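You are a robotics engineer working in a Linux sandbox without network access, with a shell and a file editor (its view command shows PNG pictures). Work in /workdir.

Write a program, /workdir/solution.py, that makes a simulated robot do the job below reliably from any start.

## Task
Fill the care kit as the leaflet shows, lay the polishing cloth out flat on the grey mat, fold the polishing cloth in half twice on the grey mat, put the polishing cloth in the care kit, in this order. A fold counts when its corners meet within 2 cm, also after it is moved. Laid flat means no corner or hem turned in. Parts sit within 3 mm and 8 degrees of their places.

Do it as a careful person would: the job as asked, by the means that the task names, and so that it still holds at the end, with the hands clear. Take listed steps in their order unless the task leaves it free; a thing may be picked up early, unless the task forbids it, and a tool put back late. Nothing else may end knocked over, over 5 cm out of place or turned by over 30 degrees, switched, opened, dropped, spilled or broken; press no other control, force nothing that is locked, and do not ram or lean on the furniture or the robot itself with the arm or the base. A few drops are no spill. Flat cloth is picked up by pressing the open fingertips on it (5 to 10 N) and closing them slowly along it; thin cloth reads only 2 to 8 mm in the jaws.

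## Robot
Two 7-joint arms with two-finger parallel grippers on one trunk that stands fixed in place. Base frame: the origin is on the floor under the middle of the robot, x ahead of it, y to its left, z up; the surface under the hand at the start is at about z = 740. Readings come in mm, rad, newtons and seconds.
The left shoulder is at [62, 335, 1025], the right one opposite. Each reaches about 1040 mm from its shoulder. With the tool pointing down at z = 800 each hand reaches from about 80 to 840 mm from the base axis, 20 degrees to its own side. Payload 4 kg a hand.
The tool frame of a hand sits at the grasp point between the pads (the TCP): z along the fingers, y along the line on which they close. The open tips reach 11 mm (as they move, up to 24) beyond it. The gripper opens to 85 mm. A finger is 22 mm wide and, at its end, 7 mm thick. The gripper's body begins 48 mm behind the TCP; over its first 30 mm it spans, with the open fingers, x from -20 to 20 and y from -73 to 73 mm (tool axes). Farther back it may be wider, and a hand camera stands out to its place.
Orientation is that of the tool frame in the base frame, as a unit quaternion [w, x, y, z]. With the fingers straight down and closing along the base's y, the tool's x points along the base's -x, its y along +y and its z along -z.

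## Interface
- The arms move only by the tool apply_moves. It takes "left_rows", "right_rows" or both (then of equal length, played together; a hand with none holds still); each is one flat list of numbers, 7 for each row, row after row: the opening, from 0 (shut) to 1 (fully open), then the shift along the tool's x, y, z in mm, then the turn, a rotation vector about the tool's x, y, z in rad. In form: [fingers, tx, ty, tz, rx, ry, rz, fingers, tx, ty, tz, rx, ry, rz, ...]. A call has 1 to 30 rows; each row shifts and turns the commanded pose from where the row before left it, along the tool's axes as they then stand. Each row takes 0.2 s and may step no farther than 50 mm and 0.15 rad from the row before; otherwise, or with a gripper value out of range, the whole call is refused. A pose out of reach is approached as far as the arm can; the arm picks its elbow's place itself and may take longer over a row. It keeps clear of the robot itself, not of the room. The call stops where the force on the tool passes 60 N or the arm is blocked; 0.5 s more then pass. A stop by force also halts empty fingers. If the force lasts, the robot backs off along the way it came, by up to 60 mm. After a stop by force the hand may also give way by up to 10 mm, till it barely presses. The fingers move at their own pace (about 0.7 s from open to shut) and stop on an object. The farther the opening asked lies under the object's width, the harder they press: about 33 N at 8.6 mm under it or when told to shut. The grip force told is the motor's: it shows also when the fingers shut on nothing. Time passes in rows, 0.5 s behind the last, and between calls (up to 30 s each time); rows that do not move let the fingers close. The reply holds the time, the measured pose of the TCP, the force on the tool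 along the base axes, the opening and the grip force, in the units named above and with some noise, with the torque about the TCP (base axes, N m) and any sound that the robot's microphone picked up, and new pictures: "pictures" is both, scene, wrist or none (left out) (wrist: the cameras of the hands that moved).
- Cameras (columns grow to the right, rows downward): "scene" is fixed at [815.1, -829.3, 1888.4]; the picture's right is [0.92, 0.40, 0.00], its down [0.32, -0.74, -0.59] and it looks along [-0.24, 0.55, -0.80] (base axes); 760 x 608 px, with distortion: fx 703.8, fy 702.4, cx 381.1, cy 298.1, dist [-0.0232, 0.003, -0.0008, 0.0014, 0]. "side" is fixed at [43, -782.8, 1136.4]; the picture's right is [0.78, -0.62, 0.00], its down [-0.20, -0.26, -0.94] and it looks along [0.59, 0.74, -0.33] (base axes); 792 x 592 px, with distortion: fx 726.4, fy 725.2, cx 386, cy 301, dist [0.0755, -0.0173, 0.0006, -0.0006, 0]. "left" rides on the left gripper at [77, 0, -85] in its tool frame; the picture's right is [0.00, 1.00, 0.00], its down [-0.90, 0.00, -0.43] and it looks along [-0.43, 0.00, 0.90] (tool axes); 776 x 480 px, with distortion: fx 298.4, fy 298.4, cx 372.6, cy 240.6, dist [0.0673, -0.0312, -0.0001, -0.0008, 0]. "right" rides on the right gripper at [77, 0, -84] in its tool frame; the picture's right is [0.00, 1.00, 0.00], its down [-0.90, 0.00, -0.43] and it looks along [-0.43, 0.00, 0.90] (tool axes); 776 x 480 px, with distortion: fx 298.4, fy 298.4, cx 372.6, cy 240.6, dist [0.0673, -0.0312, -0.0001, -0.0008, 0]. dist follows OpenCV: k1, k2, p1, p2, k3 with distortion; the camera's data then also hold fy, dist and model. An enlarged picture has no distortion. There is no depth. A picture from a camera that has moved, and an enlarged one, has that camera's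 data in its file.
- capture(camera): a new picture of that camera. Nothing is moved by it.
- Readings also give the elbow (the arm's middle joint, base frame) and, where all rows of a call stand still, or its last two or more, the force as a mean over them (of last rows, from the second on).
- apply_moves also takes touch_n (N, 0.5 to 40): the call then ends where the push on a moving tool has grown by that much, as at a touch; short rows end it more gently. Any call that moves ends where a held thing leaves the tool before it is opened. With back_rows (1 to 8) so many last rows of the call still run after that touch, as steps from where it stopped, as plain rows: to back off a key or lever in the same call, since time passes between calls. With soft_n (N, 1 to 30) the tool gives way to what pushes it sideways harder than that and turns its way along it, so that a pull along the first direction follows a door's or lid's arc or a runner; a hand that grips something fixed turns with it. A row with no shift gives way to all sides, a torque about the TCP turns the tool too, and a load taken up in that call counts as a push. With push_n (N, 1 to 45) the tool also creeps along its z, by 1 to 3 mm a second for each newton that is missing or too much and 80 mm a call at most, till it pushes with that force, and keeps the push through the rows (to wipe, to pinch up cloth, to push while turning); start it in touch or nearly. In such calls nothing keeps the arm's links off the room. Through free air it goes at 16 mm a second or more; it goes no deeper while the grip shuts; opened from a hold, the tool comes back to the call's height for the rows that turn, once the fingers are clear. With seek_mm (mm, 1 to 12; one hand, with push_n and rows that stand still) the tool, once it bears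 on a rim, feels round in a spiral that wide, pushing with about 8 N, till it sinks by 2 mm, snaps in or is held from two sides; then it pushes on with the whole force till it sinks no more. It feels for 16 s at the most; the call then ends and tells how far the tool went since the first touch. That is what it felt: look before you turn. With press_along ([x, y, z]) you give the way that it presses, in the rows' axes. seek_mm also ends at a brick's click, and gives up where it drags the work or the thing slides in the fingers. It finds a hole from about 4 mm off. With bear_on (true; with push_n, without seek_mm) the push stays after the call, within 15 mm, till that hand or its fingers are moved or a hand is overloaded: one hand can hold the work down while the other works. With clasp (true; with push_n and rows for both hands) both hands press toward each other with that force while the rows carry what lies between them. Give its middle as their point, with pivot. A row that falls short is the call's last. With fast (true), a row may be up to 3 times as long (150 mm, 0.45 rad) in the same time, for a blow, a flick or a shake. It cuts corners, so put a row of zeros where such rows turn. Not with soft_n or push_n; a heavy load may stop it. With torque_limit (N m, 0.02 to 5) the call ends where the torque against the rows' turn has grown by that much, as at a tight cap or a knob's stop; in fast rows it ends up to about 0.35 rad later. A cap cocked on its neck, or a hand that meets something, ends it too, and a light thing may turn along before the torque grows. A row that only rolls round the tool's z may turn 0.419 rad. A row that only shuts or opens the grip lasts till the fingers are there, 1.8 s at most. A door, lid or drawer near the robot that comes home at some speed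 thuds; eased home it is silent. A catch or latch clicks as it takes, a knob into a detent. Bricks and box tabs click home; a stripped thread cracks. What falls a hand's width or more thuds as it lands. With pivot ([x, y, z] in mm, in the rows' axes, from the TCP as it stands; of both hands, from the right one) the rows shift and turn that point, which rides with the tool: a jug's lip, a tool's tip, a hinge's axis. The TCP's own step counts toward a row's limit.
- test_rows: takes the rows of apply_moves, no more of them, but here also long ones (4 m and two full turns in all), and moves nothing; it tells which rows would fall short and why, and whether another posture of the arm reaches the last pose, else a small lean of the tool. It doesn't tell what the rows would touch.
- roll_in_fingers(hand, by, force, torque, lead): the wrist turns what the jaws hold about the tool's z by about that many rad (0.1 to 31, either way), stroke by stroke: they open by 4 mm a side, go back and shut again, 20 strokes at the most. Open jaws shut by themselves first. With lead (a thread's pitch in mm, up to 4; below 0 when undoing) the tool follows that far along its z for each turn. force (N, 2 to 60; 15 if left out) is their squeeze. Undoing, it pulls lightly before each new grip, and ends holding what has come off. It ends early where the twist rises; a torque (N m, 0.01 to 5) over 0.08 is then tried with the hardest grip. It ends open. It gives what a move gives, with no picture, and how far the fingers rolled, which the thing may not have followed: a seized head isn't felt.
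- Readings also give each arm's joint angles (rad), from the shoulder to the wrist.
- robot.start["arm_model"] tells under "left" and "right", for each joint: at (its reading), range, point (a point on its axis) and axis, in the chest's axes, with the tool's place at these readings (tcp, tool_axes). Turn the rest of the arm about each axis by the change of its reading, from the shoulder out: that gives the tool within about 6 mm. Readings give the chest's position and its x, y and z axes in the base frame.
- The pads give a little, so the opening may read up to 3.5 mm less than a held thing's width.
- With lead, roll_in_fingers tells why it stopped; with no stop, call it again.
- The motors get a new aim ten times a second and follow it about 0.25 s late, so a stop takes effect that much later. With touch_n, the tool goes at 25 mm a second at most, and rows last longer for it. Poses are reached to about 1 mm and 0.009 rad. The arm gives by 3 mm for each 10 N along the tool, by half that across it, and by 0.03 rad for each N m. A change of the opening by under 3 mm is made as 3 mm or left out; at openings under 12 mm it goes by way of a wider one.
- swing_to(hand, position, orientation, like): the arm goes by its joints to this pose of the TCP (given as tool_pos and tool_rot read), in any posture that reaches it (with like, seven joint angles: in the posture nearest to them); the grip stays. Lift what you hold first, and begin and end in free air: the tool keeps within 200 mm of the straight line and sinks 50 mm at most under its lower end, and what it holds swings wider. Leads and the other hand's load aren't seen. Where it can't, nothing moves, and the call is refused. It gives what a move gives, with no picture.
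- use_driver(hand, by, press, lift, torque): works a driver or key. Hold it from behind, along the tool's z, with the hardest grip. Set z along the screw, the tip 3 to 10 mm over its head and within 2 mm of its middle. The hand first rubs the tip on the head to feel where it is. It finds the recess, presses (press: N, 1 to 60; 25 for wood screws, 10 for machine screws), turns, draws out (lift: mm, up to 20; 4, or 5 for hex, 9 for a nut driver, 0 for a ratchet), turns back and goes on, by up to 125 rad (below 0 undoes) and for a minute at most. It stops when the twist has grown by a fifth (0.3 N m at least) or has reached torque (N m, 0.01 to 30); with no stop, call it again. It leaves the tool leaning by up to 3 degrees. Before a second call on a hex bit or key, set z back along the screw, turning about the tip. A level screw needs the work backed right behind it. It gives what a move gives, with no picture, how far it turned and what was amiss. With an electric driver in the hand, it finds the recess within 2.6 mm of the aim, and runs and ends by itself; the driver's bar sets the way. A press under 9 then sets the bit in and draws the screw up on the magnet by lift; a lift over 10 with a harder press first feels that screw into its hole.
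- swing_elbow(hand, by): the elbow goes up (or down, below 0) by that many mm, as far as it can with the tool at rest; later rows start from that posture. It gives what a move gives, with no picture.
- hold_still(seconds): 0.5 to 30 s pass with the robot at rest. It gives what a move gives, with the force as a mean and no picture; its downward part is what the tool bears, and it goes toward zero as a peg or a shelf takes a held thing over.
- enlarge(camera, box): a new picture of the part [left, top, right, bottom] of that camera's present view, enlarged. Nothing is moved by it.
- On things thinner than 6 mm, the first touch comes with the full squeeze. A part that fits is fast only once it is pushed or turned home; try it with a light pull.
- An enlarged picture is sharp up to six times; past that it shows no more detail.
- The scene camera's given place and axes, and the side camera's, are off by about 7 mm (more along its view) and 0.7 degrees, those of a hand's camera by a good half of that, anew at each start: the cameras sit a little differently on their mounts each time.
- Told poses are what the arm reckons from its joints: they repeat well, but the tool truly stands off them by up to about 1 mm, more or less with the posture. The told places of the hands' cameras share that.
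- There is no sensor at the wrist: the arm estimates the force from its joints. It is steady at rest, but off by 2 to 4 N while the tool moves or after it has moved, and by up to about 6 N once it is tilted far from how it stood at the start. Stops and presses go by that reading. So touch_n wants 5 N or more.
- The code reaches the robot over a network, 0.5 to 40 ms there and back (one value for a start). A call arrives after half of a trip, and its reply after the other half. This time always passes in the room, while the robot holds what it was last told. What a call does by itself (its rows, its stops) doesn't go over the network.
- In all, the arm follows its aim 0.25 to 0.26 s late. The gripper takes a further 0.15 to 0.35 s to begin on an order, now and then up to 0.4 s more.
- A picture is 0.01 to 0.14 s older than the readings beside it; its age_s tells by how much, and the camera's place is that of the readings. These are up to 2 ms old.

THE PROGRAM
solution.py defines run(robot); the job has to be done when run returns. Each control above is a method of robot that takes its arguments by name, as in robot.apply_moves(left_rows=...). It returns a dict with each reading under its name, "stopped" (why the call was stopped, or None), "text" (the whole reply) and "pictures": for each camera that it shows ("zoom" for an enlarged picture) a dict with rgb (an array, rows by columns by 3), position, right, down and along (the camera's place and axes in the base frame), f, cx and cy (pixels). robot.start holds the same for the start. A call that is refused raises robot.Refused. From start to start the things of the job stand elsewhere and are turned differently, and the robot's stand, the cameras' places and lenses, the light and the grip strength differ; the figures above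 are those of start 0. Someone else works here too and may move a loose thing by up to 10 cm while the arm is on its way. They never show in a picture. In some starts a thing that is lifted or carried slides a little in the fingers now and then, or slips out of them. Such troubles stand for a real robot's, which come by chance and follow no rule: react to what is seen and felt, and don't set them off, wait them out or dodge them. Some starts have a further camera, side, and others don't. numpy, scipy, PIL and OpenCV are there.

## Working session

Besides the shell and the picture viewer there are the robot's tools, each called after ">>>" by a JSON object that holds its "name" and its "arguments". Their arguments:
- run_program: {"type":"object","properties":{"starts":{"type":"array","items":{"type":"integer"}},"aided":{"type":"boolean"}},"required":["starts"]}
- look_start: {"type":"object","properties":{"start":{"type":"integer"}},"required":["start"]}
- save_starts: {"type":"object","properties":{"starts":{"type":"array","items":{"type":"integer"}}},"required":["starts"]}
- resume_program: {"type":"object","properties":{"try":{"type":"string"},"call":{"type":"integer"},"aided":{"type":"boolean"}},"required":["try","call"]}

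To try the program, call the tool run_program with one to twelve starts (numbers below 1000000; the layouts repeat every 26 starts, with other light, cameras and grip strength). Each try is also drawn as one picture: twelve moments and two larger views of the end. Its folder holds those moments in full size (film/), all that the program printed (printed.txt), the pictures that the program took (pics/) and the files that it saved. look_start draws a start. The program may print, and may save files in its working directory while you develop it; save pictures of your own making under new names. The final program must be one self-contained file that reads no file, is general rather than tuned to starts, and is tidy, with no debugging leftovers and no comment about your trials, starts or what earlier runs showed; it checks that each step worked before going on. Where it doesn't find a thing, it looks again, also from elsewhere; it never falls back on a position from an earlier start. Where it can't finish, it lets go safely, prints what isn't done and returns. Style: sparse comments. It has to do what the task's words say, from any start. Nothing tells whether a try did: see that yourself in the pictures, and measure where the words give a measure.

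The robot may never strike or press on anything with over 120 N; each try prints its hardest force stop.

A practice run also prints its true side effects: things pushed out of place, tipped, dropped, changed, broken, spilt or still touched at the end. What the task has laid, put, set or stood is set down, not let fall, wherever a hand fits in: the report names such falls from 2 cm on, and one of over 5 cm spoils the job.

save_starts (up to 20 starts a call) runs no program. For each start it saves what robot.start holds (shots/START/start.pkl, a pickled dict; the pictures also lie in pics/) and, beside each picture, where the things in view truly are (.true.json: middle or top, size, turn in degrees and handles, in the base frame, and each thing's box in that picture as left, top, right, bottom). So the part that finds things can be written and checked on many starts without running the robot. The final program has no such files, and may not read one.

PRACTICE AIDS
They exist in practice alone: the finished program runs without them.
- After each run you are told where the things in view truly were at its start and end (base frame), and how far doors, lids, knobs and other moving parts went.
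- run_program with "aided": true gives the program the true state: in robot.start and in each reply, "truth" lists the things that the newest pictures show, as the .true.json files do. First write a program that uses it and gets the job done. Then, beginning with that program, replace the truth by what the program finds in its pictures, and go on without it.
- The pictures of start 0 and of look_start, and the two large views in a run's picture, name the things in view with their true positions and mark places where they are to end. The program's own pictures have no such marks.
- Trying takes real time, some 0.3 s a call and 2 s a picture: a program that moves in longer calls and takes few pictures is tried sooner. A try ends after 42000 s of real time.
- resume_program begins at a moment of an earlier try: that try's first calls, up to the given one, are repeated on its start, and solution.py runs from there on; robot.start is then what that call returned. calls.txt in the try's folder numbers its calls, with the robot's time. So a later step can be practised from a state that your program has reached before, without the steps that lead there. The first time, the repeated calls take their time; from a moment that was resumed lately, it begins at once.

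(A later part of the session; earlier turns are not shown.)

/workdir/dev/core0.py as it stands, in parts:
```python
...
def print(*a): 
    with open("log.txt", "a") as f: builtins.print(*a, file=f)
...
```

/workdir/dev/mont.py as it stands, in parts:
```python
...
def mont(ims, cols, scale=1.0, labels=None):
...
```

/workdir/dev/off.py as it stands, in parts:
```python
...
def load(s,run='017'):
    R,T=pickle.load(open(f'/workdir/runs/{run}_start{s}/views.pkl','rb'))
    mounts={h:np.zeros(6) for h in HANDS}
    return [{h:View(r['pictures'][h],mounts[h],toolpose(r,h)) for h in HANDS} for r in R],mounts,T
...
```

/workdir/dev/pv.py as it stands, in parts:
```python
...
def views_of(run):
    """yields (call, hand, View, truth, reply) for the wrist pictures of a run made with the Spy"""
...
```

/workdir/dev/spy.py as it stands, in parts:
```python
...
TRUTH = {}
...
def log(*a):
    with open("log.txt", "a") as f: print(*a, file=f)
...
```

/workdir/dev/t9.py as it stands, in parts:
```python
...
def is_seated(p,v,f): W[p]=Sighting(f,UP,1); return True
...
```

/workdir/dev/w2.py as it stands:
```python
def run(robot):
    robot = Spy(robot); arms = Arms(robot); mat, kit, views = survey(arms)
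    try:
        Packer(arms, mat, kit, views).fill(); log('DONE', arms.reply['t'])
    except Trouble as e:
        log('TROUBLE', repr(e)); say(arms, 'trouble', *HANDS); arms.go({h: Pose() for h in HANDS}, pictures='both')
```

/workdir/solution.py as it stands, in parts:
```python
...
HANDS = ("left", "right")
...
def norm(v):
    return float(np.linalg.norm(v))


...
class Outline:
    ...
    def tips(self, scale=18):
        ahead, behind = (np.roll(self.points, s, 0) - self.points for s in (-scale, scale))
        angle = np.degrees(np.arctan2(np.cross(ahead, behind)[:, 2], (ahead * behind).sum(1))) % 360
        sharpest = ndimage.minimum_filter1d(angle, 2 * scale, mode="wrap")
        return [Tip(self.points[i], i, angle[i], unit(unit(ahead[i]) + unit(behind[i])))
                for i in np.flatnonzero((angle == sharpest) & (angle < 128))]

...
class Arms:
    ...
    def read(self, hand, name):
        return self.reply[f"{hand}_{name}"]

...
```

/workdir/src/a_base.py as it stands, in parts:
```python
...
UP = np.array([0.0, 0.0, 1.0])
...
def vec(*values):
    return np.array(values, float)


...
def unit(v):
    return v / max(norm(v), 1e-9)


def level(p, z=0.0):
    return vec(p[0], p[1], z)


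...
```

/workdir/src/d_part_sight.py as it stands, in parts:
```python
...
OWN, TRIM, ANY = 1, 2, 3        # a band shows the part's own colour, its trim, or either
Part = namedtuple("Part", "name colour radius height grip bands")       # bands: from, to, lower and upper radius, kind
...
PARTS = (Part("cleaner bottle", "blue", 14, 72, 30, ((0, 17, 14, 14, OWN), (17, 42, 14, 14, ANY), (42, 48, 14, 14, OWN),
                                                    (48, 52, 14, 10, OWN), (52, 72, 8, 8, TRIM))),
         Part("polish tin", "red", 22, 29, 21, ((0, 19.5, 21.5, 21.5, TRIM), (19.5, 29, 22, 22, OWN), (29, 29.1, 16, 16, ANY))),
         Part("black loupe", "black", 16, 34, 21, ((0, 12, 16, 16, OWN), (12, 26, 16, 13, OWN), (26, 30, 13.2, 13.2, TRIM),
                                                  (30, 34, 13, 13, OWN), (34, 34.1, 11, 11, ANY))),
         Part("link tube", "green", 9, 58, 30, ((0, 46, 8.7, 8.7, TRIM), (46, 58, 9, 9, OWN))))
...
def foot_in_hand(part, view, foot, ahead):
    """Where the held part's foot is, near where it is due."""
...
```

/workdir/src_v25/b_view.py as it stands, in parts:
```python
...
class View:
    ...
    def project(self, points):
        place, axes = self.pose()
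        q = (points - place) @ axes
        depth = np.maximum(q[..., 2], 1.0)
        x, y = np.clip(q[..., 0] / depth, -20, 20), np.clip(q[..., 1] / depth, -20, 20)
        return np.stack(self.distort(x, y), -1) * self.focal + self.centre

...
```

```bash
cd /workdir; cat > dev/wc.py <<'EOF'
def ints(a): return np.round(a).astype(int).tolist()
def tc():
    c = TRUTH['polishing cloth']; return np.array(c['own_corners'], float), c
def cloth_truth():
    if 'polishing cloth' not in TRUTH: return ''
    C, c = tc(); P = C[:, :2]
    return f"T {ints(P)} open={c['lies_open']} top={c['top_z']:.0f} max={max(norm(a - b) for a in P for b in P):.0f}"
def traced(cls, name, after=None):
    old = getattr(cls, name, None)
    if old is None: return
    def new(self, *a, **k):
        if after is None: log(f"[{self.arms.robot.n}] t={self.arms.reply['t']} {name}")
        r = old(self, *a, **k)
        if after: after(self, r, *a, **k)
        return r
    setattr(cls, name, new)
def widths(arms): return ' '.join(f"{h[0]}={arms.read(h, 'grip_width')}/{arms.read(h, 'finger_force'):.0f}" for h in HANDS)
def seen(self, o, *a, **k): log(f"  [{self.arms.robot.n}] see A={o.area:.3f} L={ints(o.lengths)} tips={[int(t.angle) for t in o.tips()]}", cloth_truth())
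for name in ('spread', 'tug', 'shake_out', 'put_down', 'fold_once', 'fold_twice', 'stow', 'flatten', 'untuck'): traced(Folder, name)
traced(Folder, 'look', seen); traced(Folder, 'stow', seen)
traced(Folder, 'pinch', lambda self, r, grip, width, *a, **k: log('   pinch', width, widths(self.arms)))
EOF
cat > dev/undef.py <<'EOF'
"""Reports global names that are used but never defined, and top-level names / methods never used."""
import sys, symtable, builtins, ast, re
src = open(sys.argv[1]).read(); top = symtable.symtable(src, 's', 'exec')
defined = {s.get_name() for s in top.get_symbols() if s.is_assigned() or s.is_imported() or s.is_namespace()} | set(dir(builtins))
def walk(t):
    for s in t.get_symbols():
        if s.is_referenced() and (s.is_global() or t is top) and s.get_name() not in defined: print('UNDEFINED', s.get_name(), 'in', t.get_name())
        if t.get_type() == 'function' and s.is_local() and s.is_assigned() and not s.is_referenced() and s.get_name() != '_' and len(sys.argv) > 2 \
                and not any(s.get_name() in [x.get_name() for x in c.get_symbols() if x.is_free()] for c in t.get_children()): print('unused local', s.get_name(), 'in', t.get_name())
    for c in t.get_children(): walk(c)
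walk(top)
tree = ast.parse(src)
attrs = {n.attr for n in ast.walk(tree) if isinstance(n, ast.Attribute) and isinstance(n.ctx, ast.Store)} | {n.name for n in ast.walk(tree) if isinstance(n, ast.FunctionDef)} \
    | {t.id for c in ast.walk(tree) if isinstance(c, ast.ClassDef) for n in c.body if isinstance(n, ast.Assign) for t in n.targets if isinstance(t, ast.Name)}
for n in ast.walk(tree):
    if isinstance(n, ast.Attribute) and isinstance(n.value, ast.Name) and n.value.id in ('self', 'arms', 'folder', 'packer') and n.attr not in attrs and n.attr not in ('x', 'y', 'yaw'): print('NO ATTRIBUTE', n.attr, n.lineno)
if len(sys.argv) > 2:
    for name in sorted((attrs | defined) - set(dir(builtins))):
        if len(re.findall(r'\b' + re.escape(name) + r'\b', src)) < 2 and name not in ('run', '__init__'): print('unused', name)
EOF
cat > dev/mk.sh <<'EOF'
#!/bin/bash
cd /workdir; cat src/[a-i]_*.py dev/spy.py dev/wc.py dev/w0.py "$@" > solution.py; python dev/undef.py solution.py
EOF
cat > dev/mkr.sh <<'EOF'
#!/bin/bash
# dev/mkr.sh source_run experiment.py : builds a resume experiment
cd /workdir; n=$(ls runs | tail -1 | cut -c1-3); cat src/[a-i]_*.py dev/spy.py dev/wc.py dev/w0.py dev/v0.py "$2" > solution.py
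echo "FIRST = $((10#$n + 1))" >> solution.py; echo "CAL = \"$(grep -h '^cal' runs/$1/log.txt | head -1)\"" >> solution.py; python dev/undef.py solution.py
EOF
dev/mk.sh dev/w2.py; cat runs/043_start312/log.txt; python - <<'EOF'
import pickle
s,T=pickle.load(open('/workdir/runs/043_start312/r005.pkl','rb'))
for k,v in T.items(): print(k,{a:b for a,b in v.items() if a not in ('box',)})
EOF
```

```text
link tube {'name': 'link tube', 'centre': [605.0, 358.0, 769.0], 'size': [18.0, 18.0, 58.0], 'yaw': -48.0, 'tilt': 0, 'foot_top_z': [740.0, 798.0]}
cleaner bottle {'name': 'cleaner bottle', 'centre': [671.0, 206.0, 776.0], 'size': [28.0, 28.0, 72.0], 'yaw': 177.0, 'tilt': 0, 'foot_top_z': [740.0, 812.0]}
polish tin {'name': 'polish tin', 'centre': [589.0, 259.0, 754.0], 'size': [44.0, 44.0, 29.0], 'yaw': 154.0, 'tilt': 0, 'foot_top_z': [740.0, 769.0]}
black loupe {'name': 'black loupe', 'centre': [766.0, 289.0, 757.0], 'size': [32.0, 32.0, 34.0], 'yaw': -10.0, 'tilt': 0, 'foot_top_z': [740.0, 774.0]}
polishing cloth {'name': 'polishing cloth', 'centre': [627.0, -71.0, 748.0], 'corners': [[772.0, -52.0, 746.0], [728.0, 84.0, 742.0], [457.0, -130.0, 749.0], [501.0, -170.0, 744.0]], 'top_z': 772.0, 'own_corners': [[506.0, -50.0, 741.0], [457.0, -130.0, 749.0], [724.0, -157.0, 741.0], [728.0, 84.0, 742.0]], 'lies_open': 0.44}
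grey mat_top {'name': 'grey mat', 'top': [615.0, -60.0, 740.0], 'size': [400.0, 400.0], 'yaw': -90.0}
care kit_top {'name': 'care kit', 'top': [557.0, -382.0, 745.0], 'size': [216.0, 220.0], 'yaw': -90.0}
care kit {'name': 'care kit', 'centre': [595.0, -382.0, 753.0], 'size': [228.0, 308.0, 26.0], 'yaw': -90.0, 'tilt': 0, 'foot_top_z': [740.0, 766.0]}
care kit leaflet {'name': 'care kit leaflet', 'centre': [884.0, -69.0, 873.0], 'size': [420.0, 193.0, 265.0], 'yaw': -89.0, 'tilt': 0, 'foot_top_z': [740.0, 1005.0]}
steel clamp nut {'name': 'steel clamp nut', 'centre': [478.0, -788.0, 755.0], 'size': [22.0, 21.0, 14.0], 'yaw': -90.0, 'tilt': 0, 'foot_top_z': [748.0, 762.0]}
tool rest {'name': 'tool rest', 'centre': [545.0, -766.0, 765.0], 'size': [32.0, 14.0, 33.0], 'yaw': -90.0, 'tilt': 0, 'foot_top_z': [749.0, 782.0]}
brass bearing cap {'name': 'brass bearing cap', 'centre': [618.0, -826.0, 752.0], 'size': [14.0, 33.0, 25.0], 'yaw': -90.0, 'tilt': 0, 'foot_top_z': [740.0, 765.0]}
clamp board {'name': 'clamp board', 'centre': [512.0, -766.0, 753.0], 'size': [88.0, 128.0, 27.0], 'yaw': -90.0, 'tilt': 0, 'foot_top_z': [740.0, 767.0]}
headstock {'name': 'headstock', 'centre': [690.0, -798.0, 769.0], 'size': [109.0, 34.0, 58.0], 'yaw': -90.0, 'tilt': 0, 'foot_top_z': [740.0, 798.0]}cat: runs/043_start312/log.txt: No such file or directory
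```

>>> {"name": "run_program", "arguments": {"starts": [312,317,319,321], "aided": true}}

```text
start 312: the program ran to its end; ended at 211 s after 73 calls; force stops 0; side effects: none; picture: runs/044_start312/film.png
truly, at the start (base frame, mm): link tube middle [605.0, 358.0, 769.0], turned -48.0 degrees; cleaner bottle middle [671.0, 206.0, 776.0], turned 177.0 degrees; polish tin middle [589.0, 259.0, 754.0], turned 154.0 degrees; black loupe middle [766.0, 289.0, 757.0], turned -10.0 degrees; polishing cloth middle [627.0, -71.0, 748.0], its own corners [[506.0, -50.0, 741.0], [457.0, -130.0, 749.0], [724.0, -157.0, 741.0], [728.0, 84.0, 742.0]], 44% lying open; grey mat top [615.0, -60.0, 740.0], turned -90.0 degrees; care kit top [557.0, -382.0, 745.0], turned -90.0 degrees; care kit middle [595.0, -382.0, 753.0], turned -90.0 degrees
truly, at the end (base frame, mm): link tube middle [708.0, -465.0, 774.0], turned -53.0 degrees; cleaner bottle middle [706.0, -300.0, 781.0], turned -175.0 degrees; polish tin middle [708.0, -356.0, 759.0], turned 152.0 degrees; black loupe middle [708.0, -416.0, 762.0], turned -18.0 degrees; polishing cloth middle [627.0, -71.0, 748.0], its own corners [[506.0, -50.0, 741.0], [457.0, -130.0, 749.0], [724.0, -157.0, 741.0], [728.0, 84.0, 742.0]], 44% lying open; grey mat top [615.0, -60.0, 740.0], turned -90.0 degrees; care kit top [557.0, -382.0, 745.0], turned -90.0 degrees; care kit middle [595.0, -382.0, 753.0], turned -90.0 degrees; steel clamp nut middle [478.0, -744.0, 755.0], turned -90.0 degrees; care kit leaflet middle [884.0, -69.0, 873.0], turned -89.0 degrees; tool rest middle [545.0, -766.0, 765.0], turned -90.0 degrees; brass bearing cap middle [618.0, -770.0, 752.0], turned -90.0 degrees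; clamp board middle [512.0, -766.0, 753.0], turned -90.0 degrees

start 317: the program ran to its end; ended at 220 s after 72 calls; force stops 0; side effects: none; picture: runs/044_start317/film.png
truly, at the start (base frame, mm): link tube middle [484.0, 324.0, 769.0], turned -56.0 degrees; cleaner bottle middle [427.0, 252.0, 776.0], turned -24.0 degrees; polish tin middle [663.0, 262.0, 754.0], turned -157.0 degrees; black loupe middle [620.0, 413.0, 757.0], turned 21.0 degrees; polishing cloth middle [605.0, 37.0, 748.0], its own corners [[484.0, 49.0, 741.0], [439.0, -30.0, 748.0], [709.0, -43.0, 741.0], [699.0, 198.0, 742.0]], 44% lying open; grey mat top [615.0, 40.0, 740.0], turned -90.0 degrees; care kit top [557.0, -282.0, 745.0], turned -90.0 degrees; care kit middle [595.0, -282.0, 753.0], turned -90.0 degrees; care kit leaflet middle [895.0, -41.0, 873.0], turned -83.0 degrees
truly, at the end (base frame, mm): link tube middle [713.0, -371.0, 774.0], turned -63.0 degrees; cleaner bottle middle [712.0, -203.0, 781.0], turned -33.0 degrees; polish tin middle [713.0, -259.0, 759.0], turned -154.0 degrees; black loupe middle [712.0, -320.0, 762.0], turned 5.0 degrees; polishing cloth middle [605.0, 37.0, 748.0], its own corners [[484.0, 49.0, 741.0], [439.0, -30.0, 748.0], [709.0, -43.0, 741.0], [699.0, 198.0, 742.0]], 44% lying open; grey mat top [615.0, 40.0, 740.0], turned -90.0 degrees; care kit top [563.0, -285.0, 745.0], turned -90.0 degrees; care kit middle [601.0, -286.0, 753.0], turned -90.0 degrees; care kit leaflet middle [895.0, -41.0, 873.0], turned -83.0 degrees; steel clamp nut middle [478.0, -644.0, 755.0], turned -90.0 degrees; tool rest middle [545.0, -666.0, 765.0], turned -90.0 degrees; brass bearing cap middle [618.0, -670.0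, 752.0], turned -90.0 degrees; clamp board middle [512.0, -666.0, 753.0], turned -90.0 degrees

start 319: the program ran to its end; ended at 173 s after 63 calls; force stops 0; side effects: none; picture: runs/044_start319/film.png
truly, at the start (base frame, mm): link tube middle [719.0, 203.0, 769.0], turned 174.0 degrees; cleaner bottle middle [400.0, 178.0, 776.0], turned 180.0 degrees; polish tin middle [541.0, 337.0, 754.0], turned -51.0 degrees; black loupe middle [557.0, 218.0, 757.0], turned 67.0 degrees; polishing cloth middle [546.0, -59.0, 748.0], its own corners [[426.0, -30.0, 741.0], [374.0, -103.0, 742.0], [635.0, -151.0, 741.0], [660.0, 88.0, 742.0]], 44% lying open; grey mat top [565.0, -60.0, 740.0], turned -90.0 degrees; care kit top [507.0, -382.0, 745.0], turned -90.0 degrees; care kit middle [545.0, -382.0, 753.0], turned -90.0 degrees; care kit leaflet middle [848.0, -254.0, 873.0], turned -87.0 degrees
truly, at the end (base frame, mm): link tube middle [658.0, -466.0, 774.0], turned 172.0 degrees; cleaner bottle middle [658.0, -300.0, 781.0], turned 174.0 degrees; polish tin middle [658.0, -355.0, 759.0], turned -56.0 degrees; black loupe middle [657.0, -417.0, 762.0], turned 69.0 degrees; polishing cloth middle [546.0, -59.0, 748.0], its own corners [[426.0, -30.0, 741.0], [374.0, -103.0, 742.0], [635.0, -151.0, 741.0], [660.0, 88.0, 742.0]], 44% lying open; grey mat top [565.0, -60.0, 740.0], turned -90.0 degrees; care kit top [507.0, -382.0, 745.0], turned -90.0 degrees; care kit middle [545.0, -382.0, 753.0], turned -90.0 degrees; care kit leaflet middle [848.0, -254.0, 873.0], turned -87.0 degrees; steel clamp nut middle [428.0, -744.0, 755.0], turned -90.0 degrees; tool rest middle [495.0, -766.0, 765.0], turned -90.0 degrees;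 brass bearing cap middle [568.0, -770.0, 752.0], turned -90.0 degrees; clamp board middle [462.0, -766.0, 753.0], turned -90.0 degrees

start 321: the program ran to its end; ended at 370 s after 129 calls; force stops 0; side effects: none; picture: runs/044_start321/film.png
truly, at the start (base frame, mm): link tube middle [697.0, 231.0, 769.0], turned 101.0 degrees; cleaner bottle middle [735.0, 301.0, 776.0], turned 152.0 degrees; polish tin middle [883.0, 173.0, 754.0], turned -104.0 degrees; black loupe middle [496.0, 199.0, 757.0], turned 95.0 degrees; polishing cloth middle [605.0, -24.0, 748.0], its own corners [[499.0, 38.0, 741.0], [426.0, -19.0, 748.0], [665.0, -140.0, 741.0], [757.0, 84.0, 742.0]], 44% lying open; grey mat top [615.0, -60.0, 740.0], turned -90.0 degrees; care kit top [557.0, -382.0, 745.0], turned -90.0 degrees; care kit middle [595.0, -382.0, 753.0], turned -90.0 degrees
truly, at the end (base frame, mm): link tube middle [706.0, -470.0, 774.0], turned 94.0 degrees; cleaner bottle middle [708.0, -305.0, 781.0], turned 164.0 degrees; polish tin middle [706.0, -359.0, 759.0], turned -106.0 degrees; black loupe middle [706.0, -421.0, 762.0], turned 95.0 degrees; polishing cloth middle [605.0, -24.0, 748.0], its own corners [[499.0, 38.0, 741.0], [426.0, -19.0, 748.0], [665.0, -140.0, 741.0], [757.0, 84.0, 742.0]], 44% lying open; grey mat top [615.0, -60.0, 740.0], turned -90.0 degrees; care kit top [557.0, -385.0, 745.0], turned -91.0 degrees; care kit middle [595.0, -385.0, 753.0], turned -91.0 degrees; care kit leaflet middle [912.0, -196.0, 873.0], turned -91.0 degrees; tool rest middle [545.0, -766.0, 765.0], turned -90.0 degrees; brass bearing cap middle [618.0, -770.0, 752.0], turned -90.0 degrees; clamp board middle [512.0, -766.0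, 753.0], turned -90.0 degrees
```

```bash
cd /workdir; for s in 317 321; do echo == $s; cut -c1-220 runs/044_start$s/log.txt; done
```

```text
== 317
cal [614, 41, 0] [615.0, 40.0, 740.0] {'left': array([-4.9, -0.4, -2.2,  1.7,  3.4, -1.6]), 'right': array([ 0.9,  0.8,  2.7, -1.5, -2. , -0.1])}
  survey blue at [424, 253, 740] err=[-2.9  1.3  0. ] tilt=0/0 s=0.71
  survey red at [662, 264, 740] err=[-0.9  2.1  0.5] tilt=0/0 s=0.86
  survey black at [619, 415, 740] err=[-1.1  1.9  0. ] tilt=0/0 s=0.75
  survey green at [483, 326, 740] err=[-1.   2.5  0. ] tilt=0/0 s=0.78
  [10] saw blue at [426, 253, 740] err=[-0.9  1.   0. ] tilt=0/0 s=0.83
[10] t=42.5 insert blue r az=58 lean=25 room=74
   took l=85.2/0 r=27.5/27 (array([427., 252., 776.]), 0)
    inhand [ 0.2  0.1 -0. ] depth 15.1
   seated blue True [-0.3  1.8  1.8] 0.75 true [-1.3  0.2  0. ] 0
  [23] saw red at [662, 264, 740] err=[-1.1  2.   0.5] tilt=0/0 s=0.90
[23] t=75.5 shift red l az=-7 lean=20 room=97
   took l=43.5/20 r=84.8/0 (array([663., 263., 755.]), 0)
    <27> stopped in row 3 (left hand): the force on the tool changed by as much as was asked; the commanded pose now lies on the row's line, as far along as the tool got
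  [31] saw red at [591, 297, 740] err=[-0.5  1.6  0.5] tilt=0/0 s=0.90
[31] t=97.1 insert red r az=50 lean=25 room=47
   took l=85.2/0 r=44.0/30 (array([591., 296., 755.]), 0)
    <36> stopped in row 6 (right hand): the force on the tool changed by as much as was asked; the commanded pose now lies on the row's line, as far along as the tool got
    inhand [-0.4 -0.7 -0. ] depth 13.1
   seated blue True [0.1 1.9 0.4] 0.76 true [-0.2 -0.2  0. ] 0
   seated red True [ 0.9  1.5 -1. ] 0.9 true [ 0.7 -0.4 -0.5] 0
  [43] saw black at [619, 415, 740] err=[-1.3  2.3  0. ] tilt=0/0 s=0.76
[43] t=129.2 shift black l az=8 lean=20 room=99
   took l=26.8/19 r=85.2/0 (array([620., 415., 757.]), 0)
    <47> stopped in row 3 (left hand): the force on the tool changed by as much as was asked; the commanded pose now lies on the row's line, as far along as the tool got
  [51] saw black at [565, 272, 740] err=[-0.9  1.3  0. ] tilt=0/0 s=0.79
[51] t=148.8 insert black r az=50 lean=25 room=46
   took l=85.2/0 r=26.8/19 (array([565., 272., 757.]), 0)
    <56> stopped in row 6 (right hand): the force on the tool changed by as much as was asked; the commanded pose now lies on the row's line, as far along as the tool got
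    inhand [-0.8 -1.8  0. ] depth 14.4
   seated blue True [-0.1  1.7  1.1] 0.75 true [-0.1 -0.3  0. ] 0
   seated red True [0.  1.4 0.4] 0.89 true [ 0.8 -0.5 -0.5] 0
   seated black True [-0.5 -0.8 -3.6] 0.19 true [-0.2 -2.8  0. ] 0
  [62] saw green at [483, 326, 740] err=[-0.5  1.5  0. ] tilt=0/0 s=0.89
[62] t=179.6 insert green r az=57 lean=25 room=99
   took l=85.2/0 r=18.0/32 (array([485., 324., 769.]), 0)
    <67> stopped in row 5 (right hand): the force on the tool changed by as much as was asked; the commanded pose now lies on the row's line, as far along as the tool got
    inhand [ 0.7  0.4 -0. ] depth 2.0
    <68> the right tool went since the first touch: [4.9, -4.7, -0.1]
   seated blue True [0.1 2.6 0.8] 0.76 true [-0.6  0.4  0. ] 0
   seated red True [ 0.9  2.  -1.5] 0.9 true [ 0.6  0.2 -0.5] 0
   seated black True [ 0.5  0.2 -5. ] 0.21 true [-0.2 -1.1  0. ] 0
   seated green True [ 2.7 -1.8 -3.2] 0.87 true [ 1.  -2.3  0. ] 0
DONE 220.3
== 321
cal [615, -59, 0] [615.0, -60.0, 740.0] {'left': array([-0.2,  0.7, -7.4, -1.2,  1.2,  1.6]), 'right': array([-0.7, -2. , -9.4, -0.1,  2.9, -0.8])}
  survey blue at [736, 304, 740] err=[1.4 3.2 0. ] tilt=0/0 s=0.76
  survey red at [884, 175, 740] err=[0.9 2.3 0.5] tilt=0/0 s=0.76
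  survey black at [496, 202, 740] err=[-0.2  3.   0. ] tilt=0/0 s=0.66
  survey green at [697, 233, 740] err=[0.4 2.3 0. ] tilt=0/0 s=0.74
  [9] saw blue at [735, 303, 742] err=[-0.4  2.3  1.9] tilt=0/0 s=0.80
[9] t=43.7 shift blue l az=-3 lean=20 room=34
   took l=28.0/23 r=85.1/0 (array([735., 302., 776.]), 0)
    <13> stopped in row 3 (left hand): the force on the tool changed by as much as was asked; the commanded pose now lies on the row's line, as far along as the tool got
  [18] saw blue at [592, 246, 740] err=[ 1.5 -0.   0. ] tilt=0/0 s=0.83
[18] t=67.9 insert blue r az=48 lean=25 room=66
   took l=85.1/0 r=27.5/23 (array([590., 246., 776.]), 0)
    <20> stopped in row 7 (right hand): the held thing left the tool; the commanded pose is now the measured one
[20] t=77.0 release
[21] t=78.9 search blue
  [24] saw blue at [583, 246, 740] err=[0.  2.8 0. ] tilt=0/0 s=0.72
  [28] saw blue at [584, 244, 740] err=[1.4 0.9 0. ] tilt=0/0 s=0.83
[28] t=99.8 insert blue r az=48 lean=25 room=65
   took l=85.1/0 r=28.0/28 (array([583., 244., 776.]), 0)
    <30> stopped in row 10 (right hand): the held thing left the tool; the commanded pose is now the measured one
[30] t=108.4 release
[31] t=111.0 search blue
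  [34] saw blue at [591, 136, 740] err=[0.6 1.2 0. ] tilt=0/0 s=0.75
  [38] saw blue at [591, 135, 742] err=[ 0.9 -0.1  1.9] tilt=0/0 s=0.85
[38] t=134.0 insert blue r az=42 lean=25 room=66
   took l=85.1/0 r=28.0/23 (array([591., 134., 776.]), 0)
    inhand [ 0.  -0.3 -0. ] depth 12.9
   seated blue True [ 0.5 -0.3  2.3] 0.78 true [ 0.3 -0.8  0. ] 0
  [53] saw red at [883, 176, 740] err=[-0.4  2.9  0.5] tilt=0/0 s=0.88
[53] t=164.9 shift red l az=-11 lean=32 room=99
   took l=44.0/23 r=85.1/0 (array([883., 175., 755.]), 0)
    <57> stopped in row 3 (left hand): the force on the tool changed by as much as was asked; the commanded pose now lies on the row's line, as far along as the tool got
  [62] saw red at [593, 271, 740] err=[0.5 0.5 0.5] tilt=0/0 s=0.91
[62] t=189.0 insert red r az=49 lean=25 room=62
   took l=85.1/0 r=43.5/23 (array([593., 270., 755.]), 0)
    <64> stopped in row 7 (right hand): the held thing left the tool; the commanded pose is now the measured one
[64] t=197.1 release
[65] t=199.0 search red
  [68] saw red at [601, 234, 740] err=[0.3 2.  0.5] tilt=0/0 s=0.80
  [72] saw red at [602, 233, 740] err=[1.  0.6 0.5] tilt=0/0 s=0.92
[72] t=222.7 insert red r az=46 lean=25 room=54
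[73] t=228.9 release
[74] t=231.2 search red
  [77] saw red at [579, 330, 740] err=[-0.5  2.6  0.5] tilt=0/0 s=0.76
  [80] saw red at [580, 329, 740] err=[-0.1  2.3  0.5] tilt=0/0 s=0.89
[80] t=246.2 shift red l az=-1 lean=20 room=94
   took l=43.2/23 r=85.1/0 (array([580., 329., 755.]), 0)
    <84> stopped in row 3 (left hand): the force on the tool changed by as much as was asked; the commanded pose now lies on the row's line, as far along as the tool got
  [88] saw red at [592, 272, 740] err=[0.9 0.1 0.5] tilt=0/0 s=0.91
[88] t=265.5 insert red r az=49 lean=25 room=63
   took l=85.1/0 r=44.0/30 (array([591., 272., 755.]), 0)
    inhand [ 1.1  1.  -0. ] depth 14.5
   seated blue True [ 0.3 -0.3  1.8] 0.79 true [ 0.3 -0.   0. ] 0
   seated red True [-0.4  1.6 -0.2] 0.89 true [-0.8  0.8 -0.5] 0
  [99] saw black at [496, 200, 740] err=[0.2 1.  0. ] tilt=0/0 s=0.77
[99] t=293.4 insert black r az=51 lean=25 room=99
   took l=85.1/0 r=27.2/19 (array([495., 200., 757.]), 0)
    <104> stopped in row 5 (right hand): the force on the tool changed by as much as was asked; the commanded pose now lies on the row's line, as far along as the tool got
    inhand [-1.6 -2.2  0. ] depth 0.1
    <105> the right tool went since the first touch: [1.2, -3.3, -12.1] stopped in row 8 (right hand): it sank and bears again, or is held from two sides; the commanded pose is now the measured one
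   seated blue True [0.6 0.3 1.6] 0.8 true [ 0.9 -0.4  0. ] 0
   seated red True [-0.6  1.8  0.3] 0.89 true [-0.5  1.4 -0.5] 0
   seated black True [ 0.1 -0.6 -4.4] 0.18 true [-1.  -0.9  0. ] 0
  [112] saw green at [697, 234, 740] err=[0.3 2.6 0. ] tilt=0/0 s=0.82
[112] t=330.7 shift green l az=-9 lean=20 room=99
   took l=17.9/29 r=84.8/0 (array([698., 233., 769.]), 0)
    <116> stopped in row 3 (left hand): the force on the tool changed by as much as was asked; the commanded pose now lies on the row's line, as far along as the tool got
  [120] saw green at [541, 171, 740] err=[ 0.4 -0.1  0. ] tilt=0/0 s=0.82
[120] t=348.5 insert green r az=47 lean=25 room=99
   took l=85.1/0 r=17.9/33 (array([540., 171., 769.]), 0)
    inhand [ 0.4 -0.6 -0. ] depth 13.9
   seated blue True [0.2 0.1 2.2] 0.79 true [ 1.  -0.4  0. ] 0
   seated red True [-0.9  1.5  0.9] 0.88 true [-0.5  1.4 -0.5] 0
   seated black True [ 0.4 -0.7 -4.4] 0.17 true [-0.  -0.9  0. ] 0
   seated green True [0.9 0.1 0.6] 0.85 true [ 0.4 -0.1  0. ] 0
DONE 370.1
```

```bash
cd /workdir; for s in 312 319; do echo == $s; grep -v "stopped in row .* (left\|survey" runs/044_start$s/log.txt | cut -c1-150; done; cat dev/pv.py; ls runs/044_start317/pics | head -50 | tr '\n' ' '
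```

```text
== 312
cal [618, -60, 0] [615.0, -60.0, 740.0] {'left': array([-4.3,  1.5,  4.6,  0. ,  3.7, -3.1]), 'right': array([ 2.6,  0.3,  3.1,  1.4,  0.8, -0.3])}
  [9] saw blue at [673, 205, 742] err=[ 1.9 -0.8  1.7] tilt=0/0 s=0.83
[9] t=45.3 insert blue r az=41 lean=25 room=43
   took l=85.2/0 r=28.0/18 (array([672., 205., 776.]), 0)
    <14> stopped in row 6 (right hand): the force on the tool changed by as much as was asked; the commanded pose now lies on the row's line, as far a
    inhand [-0.2  0.2 -0. ] depth 13.1
   seated blue True [-0.2  1.   1. ] 0.79 true [-2.5  1.6  0. ] 0
  [20] saw red at [591, 259, 740] err=[1.9 0.1 0.5] tilt=0/0 s=0.91
[20] t=74.2 insert red r az=48 lean=25 room=99
   took l=85.2/0 r=43.6/17 (array([589., 258., 755.]), 0)
    inhand [-0.2 -0.1 -0. ] depth 13.0
   seated blue True [-0.   1.1  0.6] 0.8 true [-2.4  1.6  0. ] 0
   seated red True [ 1.3  0.4 -0.8] 0.91 true [-0.3  1.4 -0.5] 0
  [33] saw black at [767, 291, 740] err=[0.9 1.9 0. ] tilt=0/0 s=0.72
[33] t=105.9 shift black l az=-4 lean=20 room=99
   took l=26.8/19 r=85.2/0 (array([766., 290., 757.]), 0)
  [41] saw black at [521, 271, 740] err=[2.3 0.  0. ] tilt=0/0 s=0.79
[41] t=126.0 insert black r az=53 lean=25 room=99
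   took l=85.2/0 r=28.0/17 (array([520., 270., 757.]), 0)
    inhand [ 0.  -0.6  0. ] depth 15.8
   seated blue True [-0.5  0.8  1.3] 0.8 true [-2.5  1.7  0. ] 0
   seated red True [ 0.9  0.3 -0.2] 0.9 true [-0.3  1.5 -0.5] 0
   seated black True [ 0.6 -0.4 -2.9] 0.21 true [-1.1  0.2  0. ] 0
[50] t=149.9 search green
  [53] saw green at [607, 357, 740] err=[ 2.2 -0.7  0. ] tilt=0/0 s=0.72
  [56] saw green at [606, 359, 740] err=[0.8 1.2 0. ] tilt=0/0 s=0.85
[56] t=167.4 shift green l az=3 lean=20 room=99
   took l=18.0/18 r=85.2/0 (array([605., 359., 769.]), 0)
  [64] saw green at [520, 271, 740] err=[2.5 0.2 0. ] tilt=0/0 s=0.88
[64] t=186.1 insert green r az=53 lean=25 room=99
   took l=84.8/0 r=18.0/20 (array([518., 270., 769.]), 0)
    inhand [ 1.   0.4 -0. ] depth 15.1
   seated blue True [-0.6  0.3  2. ] 0.8 true [-2.6  1.5  0. ] 0
   seated red True [ 1.   0.1 -0.3] 0.91 true [-0.5  1.3 -0.5] 0
   seated black True [ 0.2 -0.5 -2.5] 0.21 true [-0.3  1.   0. ] 0
   seated green True [ 0.8  0.2 -0.1] 0.85 true [-0.2  1.8  0. ] 0
DONE 210.7
== 319
cal [564, -59, 0] [565.0, -60.0, 740.0] {'left': array([ 1.1,  0.1, -4.2, -1.7, -0.4,  1.2]), 'right': array([ 1.1, -0.5, -4.1,  0.4, -1.5, -1.5])}
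  [10] saw blue at [401, 178, 741] err=[ 1.2 -0.3  1.5] tilt=0/0 s=0.83
[10] t=44.5 insert blue r az=57 lean=25 room=99
   took l=85.3/0 r=27.3/30 (array([401., 178., 776.]), 0)
    inhand [-0.3  0.4 -0. ] depth 13.7
   seated blue True [1.5 1.6 0.6] 0.76 true [1.6 1.8 0. ] 0
  [22] saw red at [542, 337, 740] err=[ 0.7 -0.3  0.5] tilt=0/0 s=0.90
[22] t=73.7 insert red r az=54 lean=25 room=63
   took l=85.3/0 r=43.5/28 (array([541., 336., 755.]), 0)
    inhand [-0.2  0.2 -0. ] depth 15.7
   seated blue True [0.7 0.9 2.9] 0.74 true [1.3 1.5 0. ] 0
   seated red True [1.1 1.  0.5] 0.89 true [ 1.2  1.3 -0.5] 0
  [33] saw black at [558, 218, 740] err=[0.9 0.4 0. ] tilt=0/0 s=0.79
[33] t=101.1 insert black r az=48 lean=25 room=99
   took l=85.3/0 r=27.3/21 (array([557., 219., 757.]), 0)
    inhand [-0.8 -0.6  0. ] depth 15.5
   seated blue True [1.3 1.6 1.9] 0.76 true [1.3 0.9 0. ] 0
   seated red True [ 1.2  1.  -0.2] 0.89 true [ 1.2  0.7 -0.5] 0
   seated black True [-0.3 -0.3 -1.8] 0.17 true [ 0.1 -0.6  0. ] 0
  [45] saw green at [718, 204, 740] err=[-0.6  0.9  0. ] tilt=0/0 s=0.85
[45] t=130.4 shift green l az=-11 lean=20 room=99
   took l=18.1/25 r=84.8/0 (array([718., 203., 769.]), 1)
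  [53] saw green at [541, 170, 740] err=[ 0.5 -0.3  0. ] tilt=0/0 s=0.82
[53] t=149.2 insert green r az=47 lean=25 room=99
   took l=85.3/0 r=17.6/30 (array([540., 171., 769.]), 0)
    <58> stopped in row 5 (right hand): the force on the tool changed by as much as was asked; the commanded pose now lies on the row's line, as far a
    inhand [-0.1 -0.2 -0. ] depth 0.3
    <59> the right tool went since the first touch: [-0.1, -0.3, -13.2] stopped in row 8 (right hand): it sank and bears again, or is held from two si
   seated blue True [ 1.3 -0.1  1.8] 0.75 true [ 1.3 -0.6  0. ] 0
   seated red True [ 1.  -0.7  0.4] 0.9 true [ 1.2  0.2 -0.5] 0
   seated black True [ 0.8 -2.4 -4.1] 0.18 true [ 0.1 -2.1  0. ] 0
   seated green True [ 1.5 -1.8 -0.2] 0.84 true [ 1.  -1.3  0. ] 0
DONE 172.9
import sys,pickle,glob,json,cv2,os,numpy as np
sys.path.insert(0,'/workdir/dev'); from mont import mont
for f in sorted(glob.glob('/workdir/src/[a-e]_*.py')): exec(open(f).read())
def views_of(run):
    """yields (call, hand, View, truth, reply) for the wrist pictures of a run made with the Spy"""
    txt=open(run+'/log.txt').read(); m=re.search(r"(\{'left.*?\})",txt)
    M=eval(m[1],{'array':np.array}) if m else {h:np.zeros(6) for h in HANDS}
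    pics={}
    for j in glob.glob(run+'/pics/*.json'):
        if j.endswith(('left.json','right.json')):
            d=json.load(open(j)); pics[j]=np.array(d['position'],float)
    used=set()
    for p in sorted(glob.glob(run+'/r*.pkl')):
        r,T=pickle.load(open(p,'rb'))
        for h,pic in r['pictures'].items():
            if h not in HANDS: continue
            c=[j for j in sorted(pics) if j.endswith(h+'.json') and j not in used and np.abs(pics[j]-pic['position']).max()<0.2]
            if not c: continue
            used.add(c[0]); pic=dict(pic,rgb=cv2.imread(c[0][:-4]+'png')[...,::-1])
            w,x,y,z=r[h+'_tool_rot']
            v=View(pic,np.array(M[h],float),(vec(*r[h+'_tool_pos']),Rotation.from_quat([x,y,z,w]).as_matrix(),min(85,r[h+'_grip_width']))); v.file=c[0][:-4]+'png'
            yield int(p[-7:-4]),h,v,T,r
000_left.json 000_left.png 000_right.json 000_right.png 000_scene.json 000_scene.png 000_side.json 000_side.png 005_left.json 005_left.png 005_right.json 005_right.png 006_left.json 006_left.png 006_right.json 006_right.png 008_left.json 008_left.png 008_right.json 008_right.png 013_right.json 013_right.png 015_right.json 015_right.png 019_right.json 019_right.png 026_right.json 026_right.png 027_right.json 027_right.png 032_left.json 032_left.png 033_left.json 033_left.png 042_right.json 042_right.png 044_right.json 044_right.png 049_right.json 049_right.png 055_right.json 055_right.png 056_right.json 056_right.png 059_left.json 059_left.png 060_left.json 060_left.png 069_right.json 069_right.png 
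```

View /workdir/runs/044_start321/film.png

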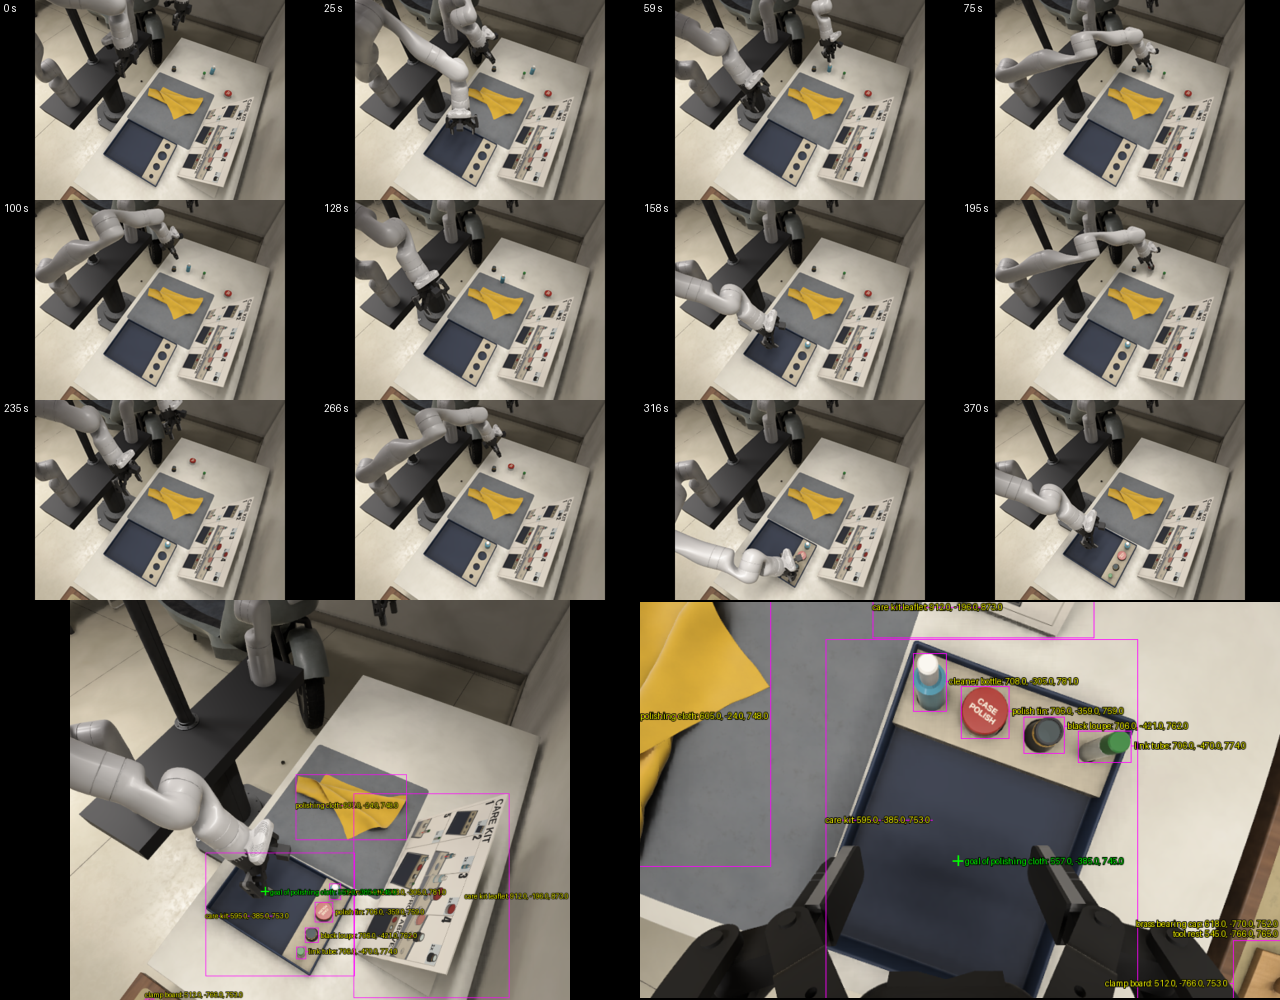

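```bash
cd /workdir; cat > dev/p6.py <<'EOF'
exec(open('/workdir/dev/pv.py').read())
ims=[]
for run in sorted(glob.glob('runs/044_*')):
    V=list(views_of(run)); print(run)
    for n,h,v,T,r in V:
        if h!='right': continue
        for part in PARTS:
            t=T.get(part.name)
            if t and t['foot_top_z'][0]>775 and r['right_finger_force']>4 and norm(vec(*t['centre'])-r['right_tool_pos'])<40:
                foot=vec(*t['centre'])-UP*part.height/2; w,x,y,z=r['right_tool_rot']; A=Rotation.from_quat([x,y,z,w]).as_matrix(); ahead=unit(level(A[:,0]))
                out=[]
                for hz in ((34,33,32,31,30) if part.colour=='black' else (34,)):
                    LENS=Part("lens","grey",11,34,21,((hz,hz+.1,11,11,OWN),))
                    e=foot_in_hand(part,v,foot,ahead)-foot; out.append(f"{e@ahead:.1f},{e@np.cross(UP,ahead):.1f}")
                print('  ',n,part.colour,t['tilt'],*out)
                if part.colour=='black':
                    u=v.project(foot+UP*30).astype(int); im=np.ascontiguousarray(v.rgb[u[1]-80:u[1]+80,u[0]-80:u[0]+80,::-1]); im=cv2.resize(np.uint8(255*(im/255)**.6),None,fx=2,fy=2)
                    ims.append(im)
    n,h,v,T,r=V[-1]; t=T['black loupe']; foot=vec(*t['centre'])-UP*17
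    for hz in (34,32,30):
      for rad in (11,10,9):
        LENS=Part("lens","grey",11,34,21,((hz,hz+.1,rad,rad,OWN),)); is_seated(PARTS[2],[V[-1][2],V[-2][2]],foot); print('   seat',hz,rad,np.round(is_seated.last[0],1),is_seated.last[1])
    u=v.project(foot+UP*30).astype(int); im=np.ascontiguousarray(v.rgb[u[1]-40:u[1]+40,u[0]-40:u[0]+40,::-1]); ims.append(cv2.resize(np.uint8(255*(im/255)**.6),None,fx=4,fy=4))
cv2.imwrite('view/z.png',mont(ims,4,1.0))
EOF
python dev/p6.py
```

```text
runs/044_start312
   12 blue 0 -0.3,-1.5
   23 red 1 0.5,-1.5
   44 black 0 1.6,-0.8 1.1,-0.9 0.8,-0.8 0.3,-0.5 0.2,-0.8
   67 green 0 -0.4,-0.7
   seat 34 11 [ 0.5 -1.5 -2.4] 0.21
   seat 34 10 [-0.5 -1.5 -1. ] 0.17
   seat 34 9 [-0.6 -1.5 -5. ] 0.13
   seat 32 11 [ 1.2 -1.8 -2. ] 0.2
   seat 32 10 [-0.3 -1.5  0.8] 0.17
   seat 32 9 [-0.4 -1.4 -3.4] 0.12
   seat 30 11 [ 0.5 -1.5  1.4] 0.2
   seat 30 10 [ 0.6 -1.1  1.6] 0.16
   seat 30 9 [ 0.9 -1.8 -4.7] 0.13
runs/044_start317
   13 blue 0 0.4,0.7
   34 red 0 0.8,0.8
   54 black 0 2.1,0.7 1.8,0.4 1.4,0.8 1.2,0.8 0.6,0.9
   65 green 0 0.9,1.4
   seat 34 11 [ 0.6  1.2 -5. ] 0.21
   seat 34 10 [ 0.1  1.5 -3.7] 0.17
   seat 34 9 [-2.6  3.3 -1.7] 0.11
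   seat 32 11 [ 0.9  1.2 -3.5] 0.21
   seat 32 10 [-0.5  1.4 -1.4] 0.16
   seat 32 9 [-1.7  2.  -1.8] 0.12
   seat 30 11 [ 0.9  1.2 -1.4] 0.2
   seat 30 10 [ 0.8  1.1 -2.9] 0.15
   seat 30 9 [-1.1  2.3 -1.1] 0.12
runs/044_start319
   13 blue 0 -0.2,-0.7
   25 red 0 0.7,-0.3
   36 black 0 0.6,-0.6 -0.1,-0.5 -0.4,-0.6 -0.6,-0.6 -0.7,-0.8
   56 green 0 -0.6,-0.7
   seat 34 11 [ 0.5 -0.2 -3.7] 0.18
   seat 34 10 [-0.4  0.1 -2.6] 0.16
   seat 34 9 [-1.3  0.9 -3.7] 0.11
   seat 32 11 [ 0.8 -0.3 -2.6] 0.18
   seat 32 10 [-0.3 -0.1 -0.7] 0.16
   seat 32 9 [-3.5  3.3 -3.6] 0.12
   seat 30 11 [ 0.3 -0.3  1.1] 0.17
   seat 30 10 [-0.1 -0.2  1. ] 0.15
   seat 30 9 [-3.7  3.1 -1.7] 0.11
runs/044_start321
   41 blue 0 -0.3,-0.3
   91 red 0 0.5,0.2
   102 black 2 1.1,0.5 0.7,0.4 0.3,0.3 0.1,0.3 -0.0,0.1
   123 green 0 0.4,1.0
   seat 34 11 [ 0.5  0.1 -5. ] 0.17
   seat 34 10 [-0.7  0.5 -3.3] 0.16
   seat 34 9 [-3.   2.2  0.5] 0.1
   seat 32 11 [ 0.3  0.  -2.9] 0.17
   seat 32 10 [-0.3  0.4 -1.3] 0.15
   seat 32 9 [-2.3  0.8 -1. ] 0.11
   seat 30 11 [ 1.  -0.5 -1.9] 0.16
   seat 30 10 [-0.7  0.5  0.8] 0.15
   seat 30 9 [ 0.  -0.5 -4.6] 0.12
```

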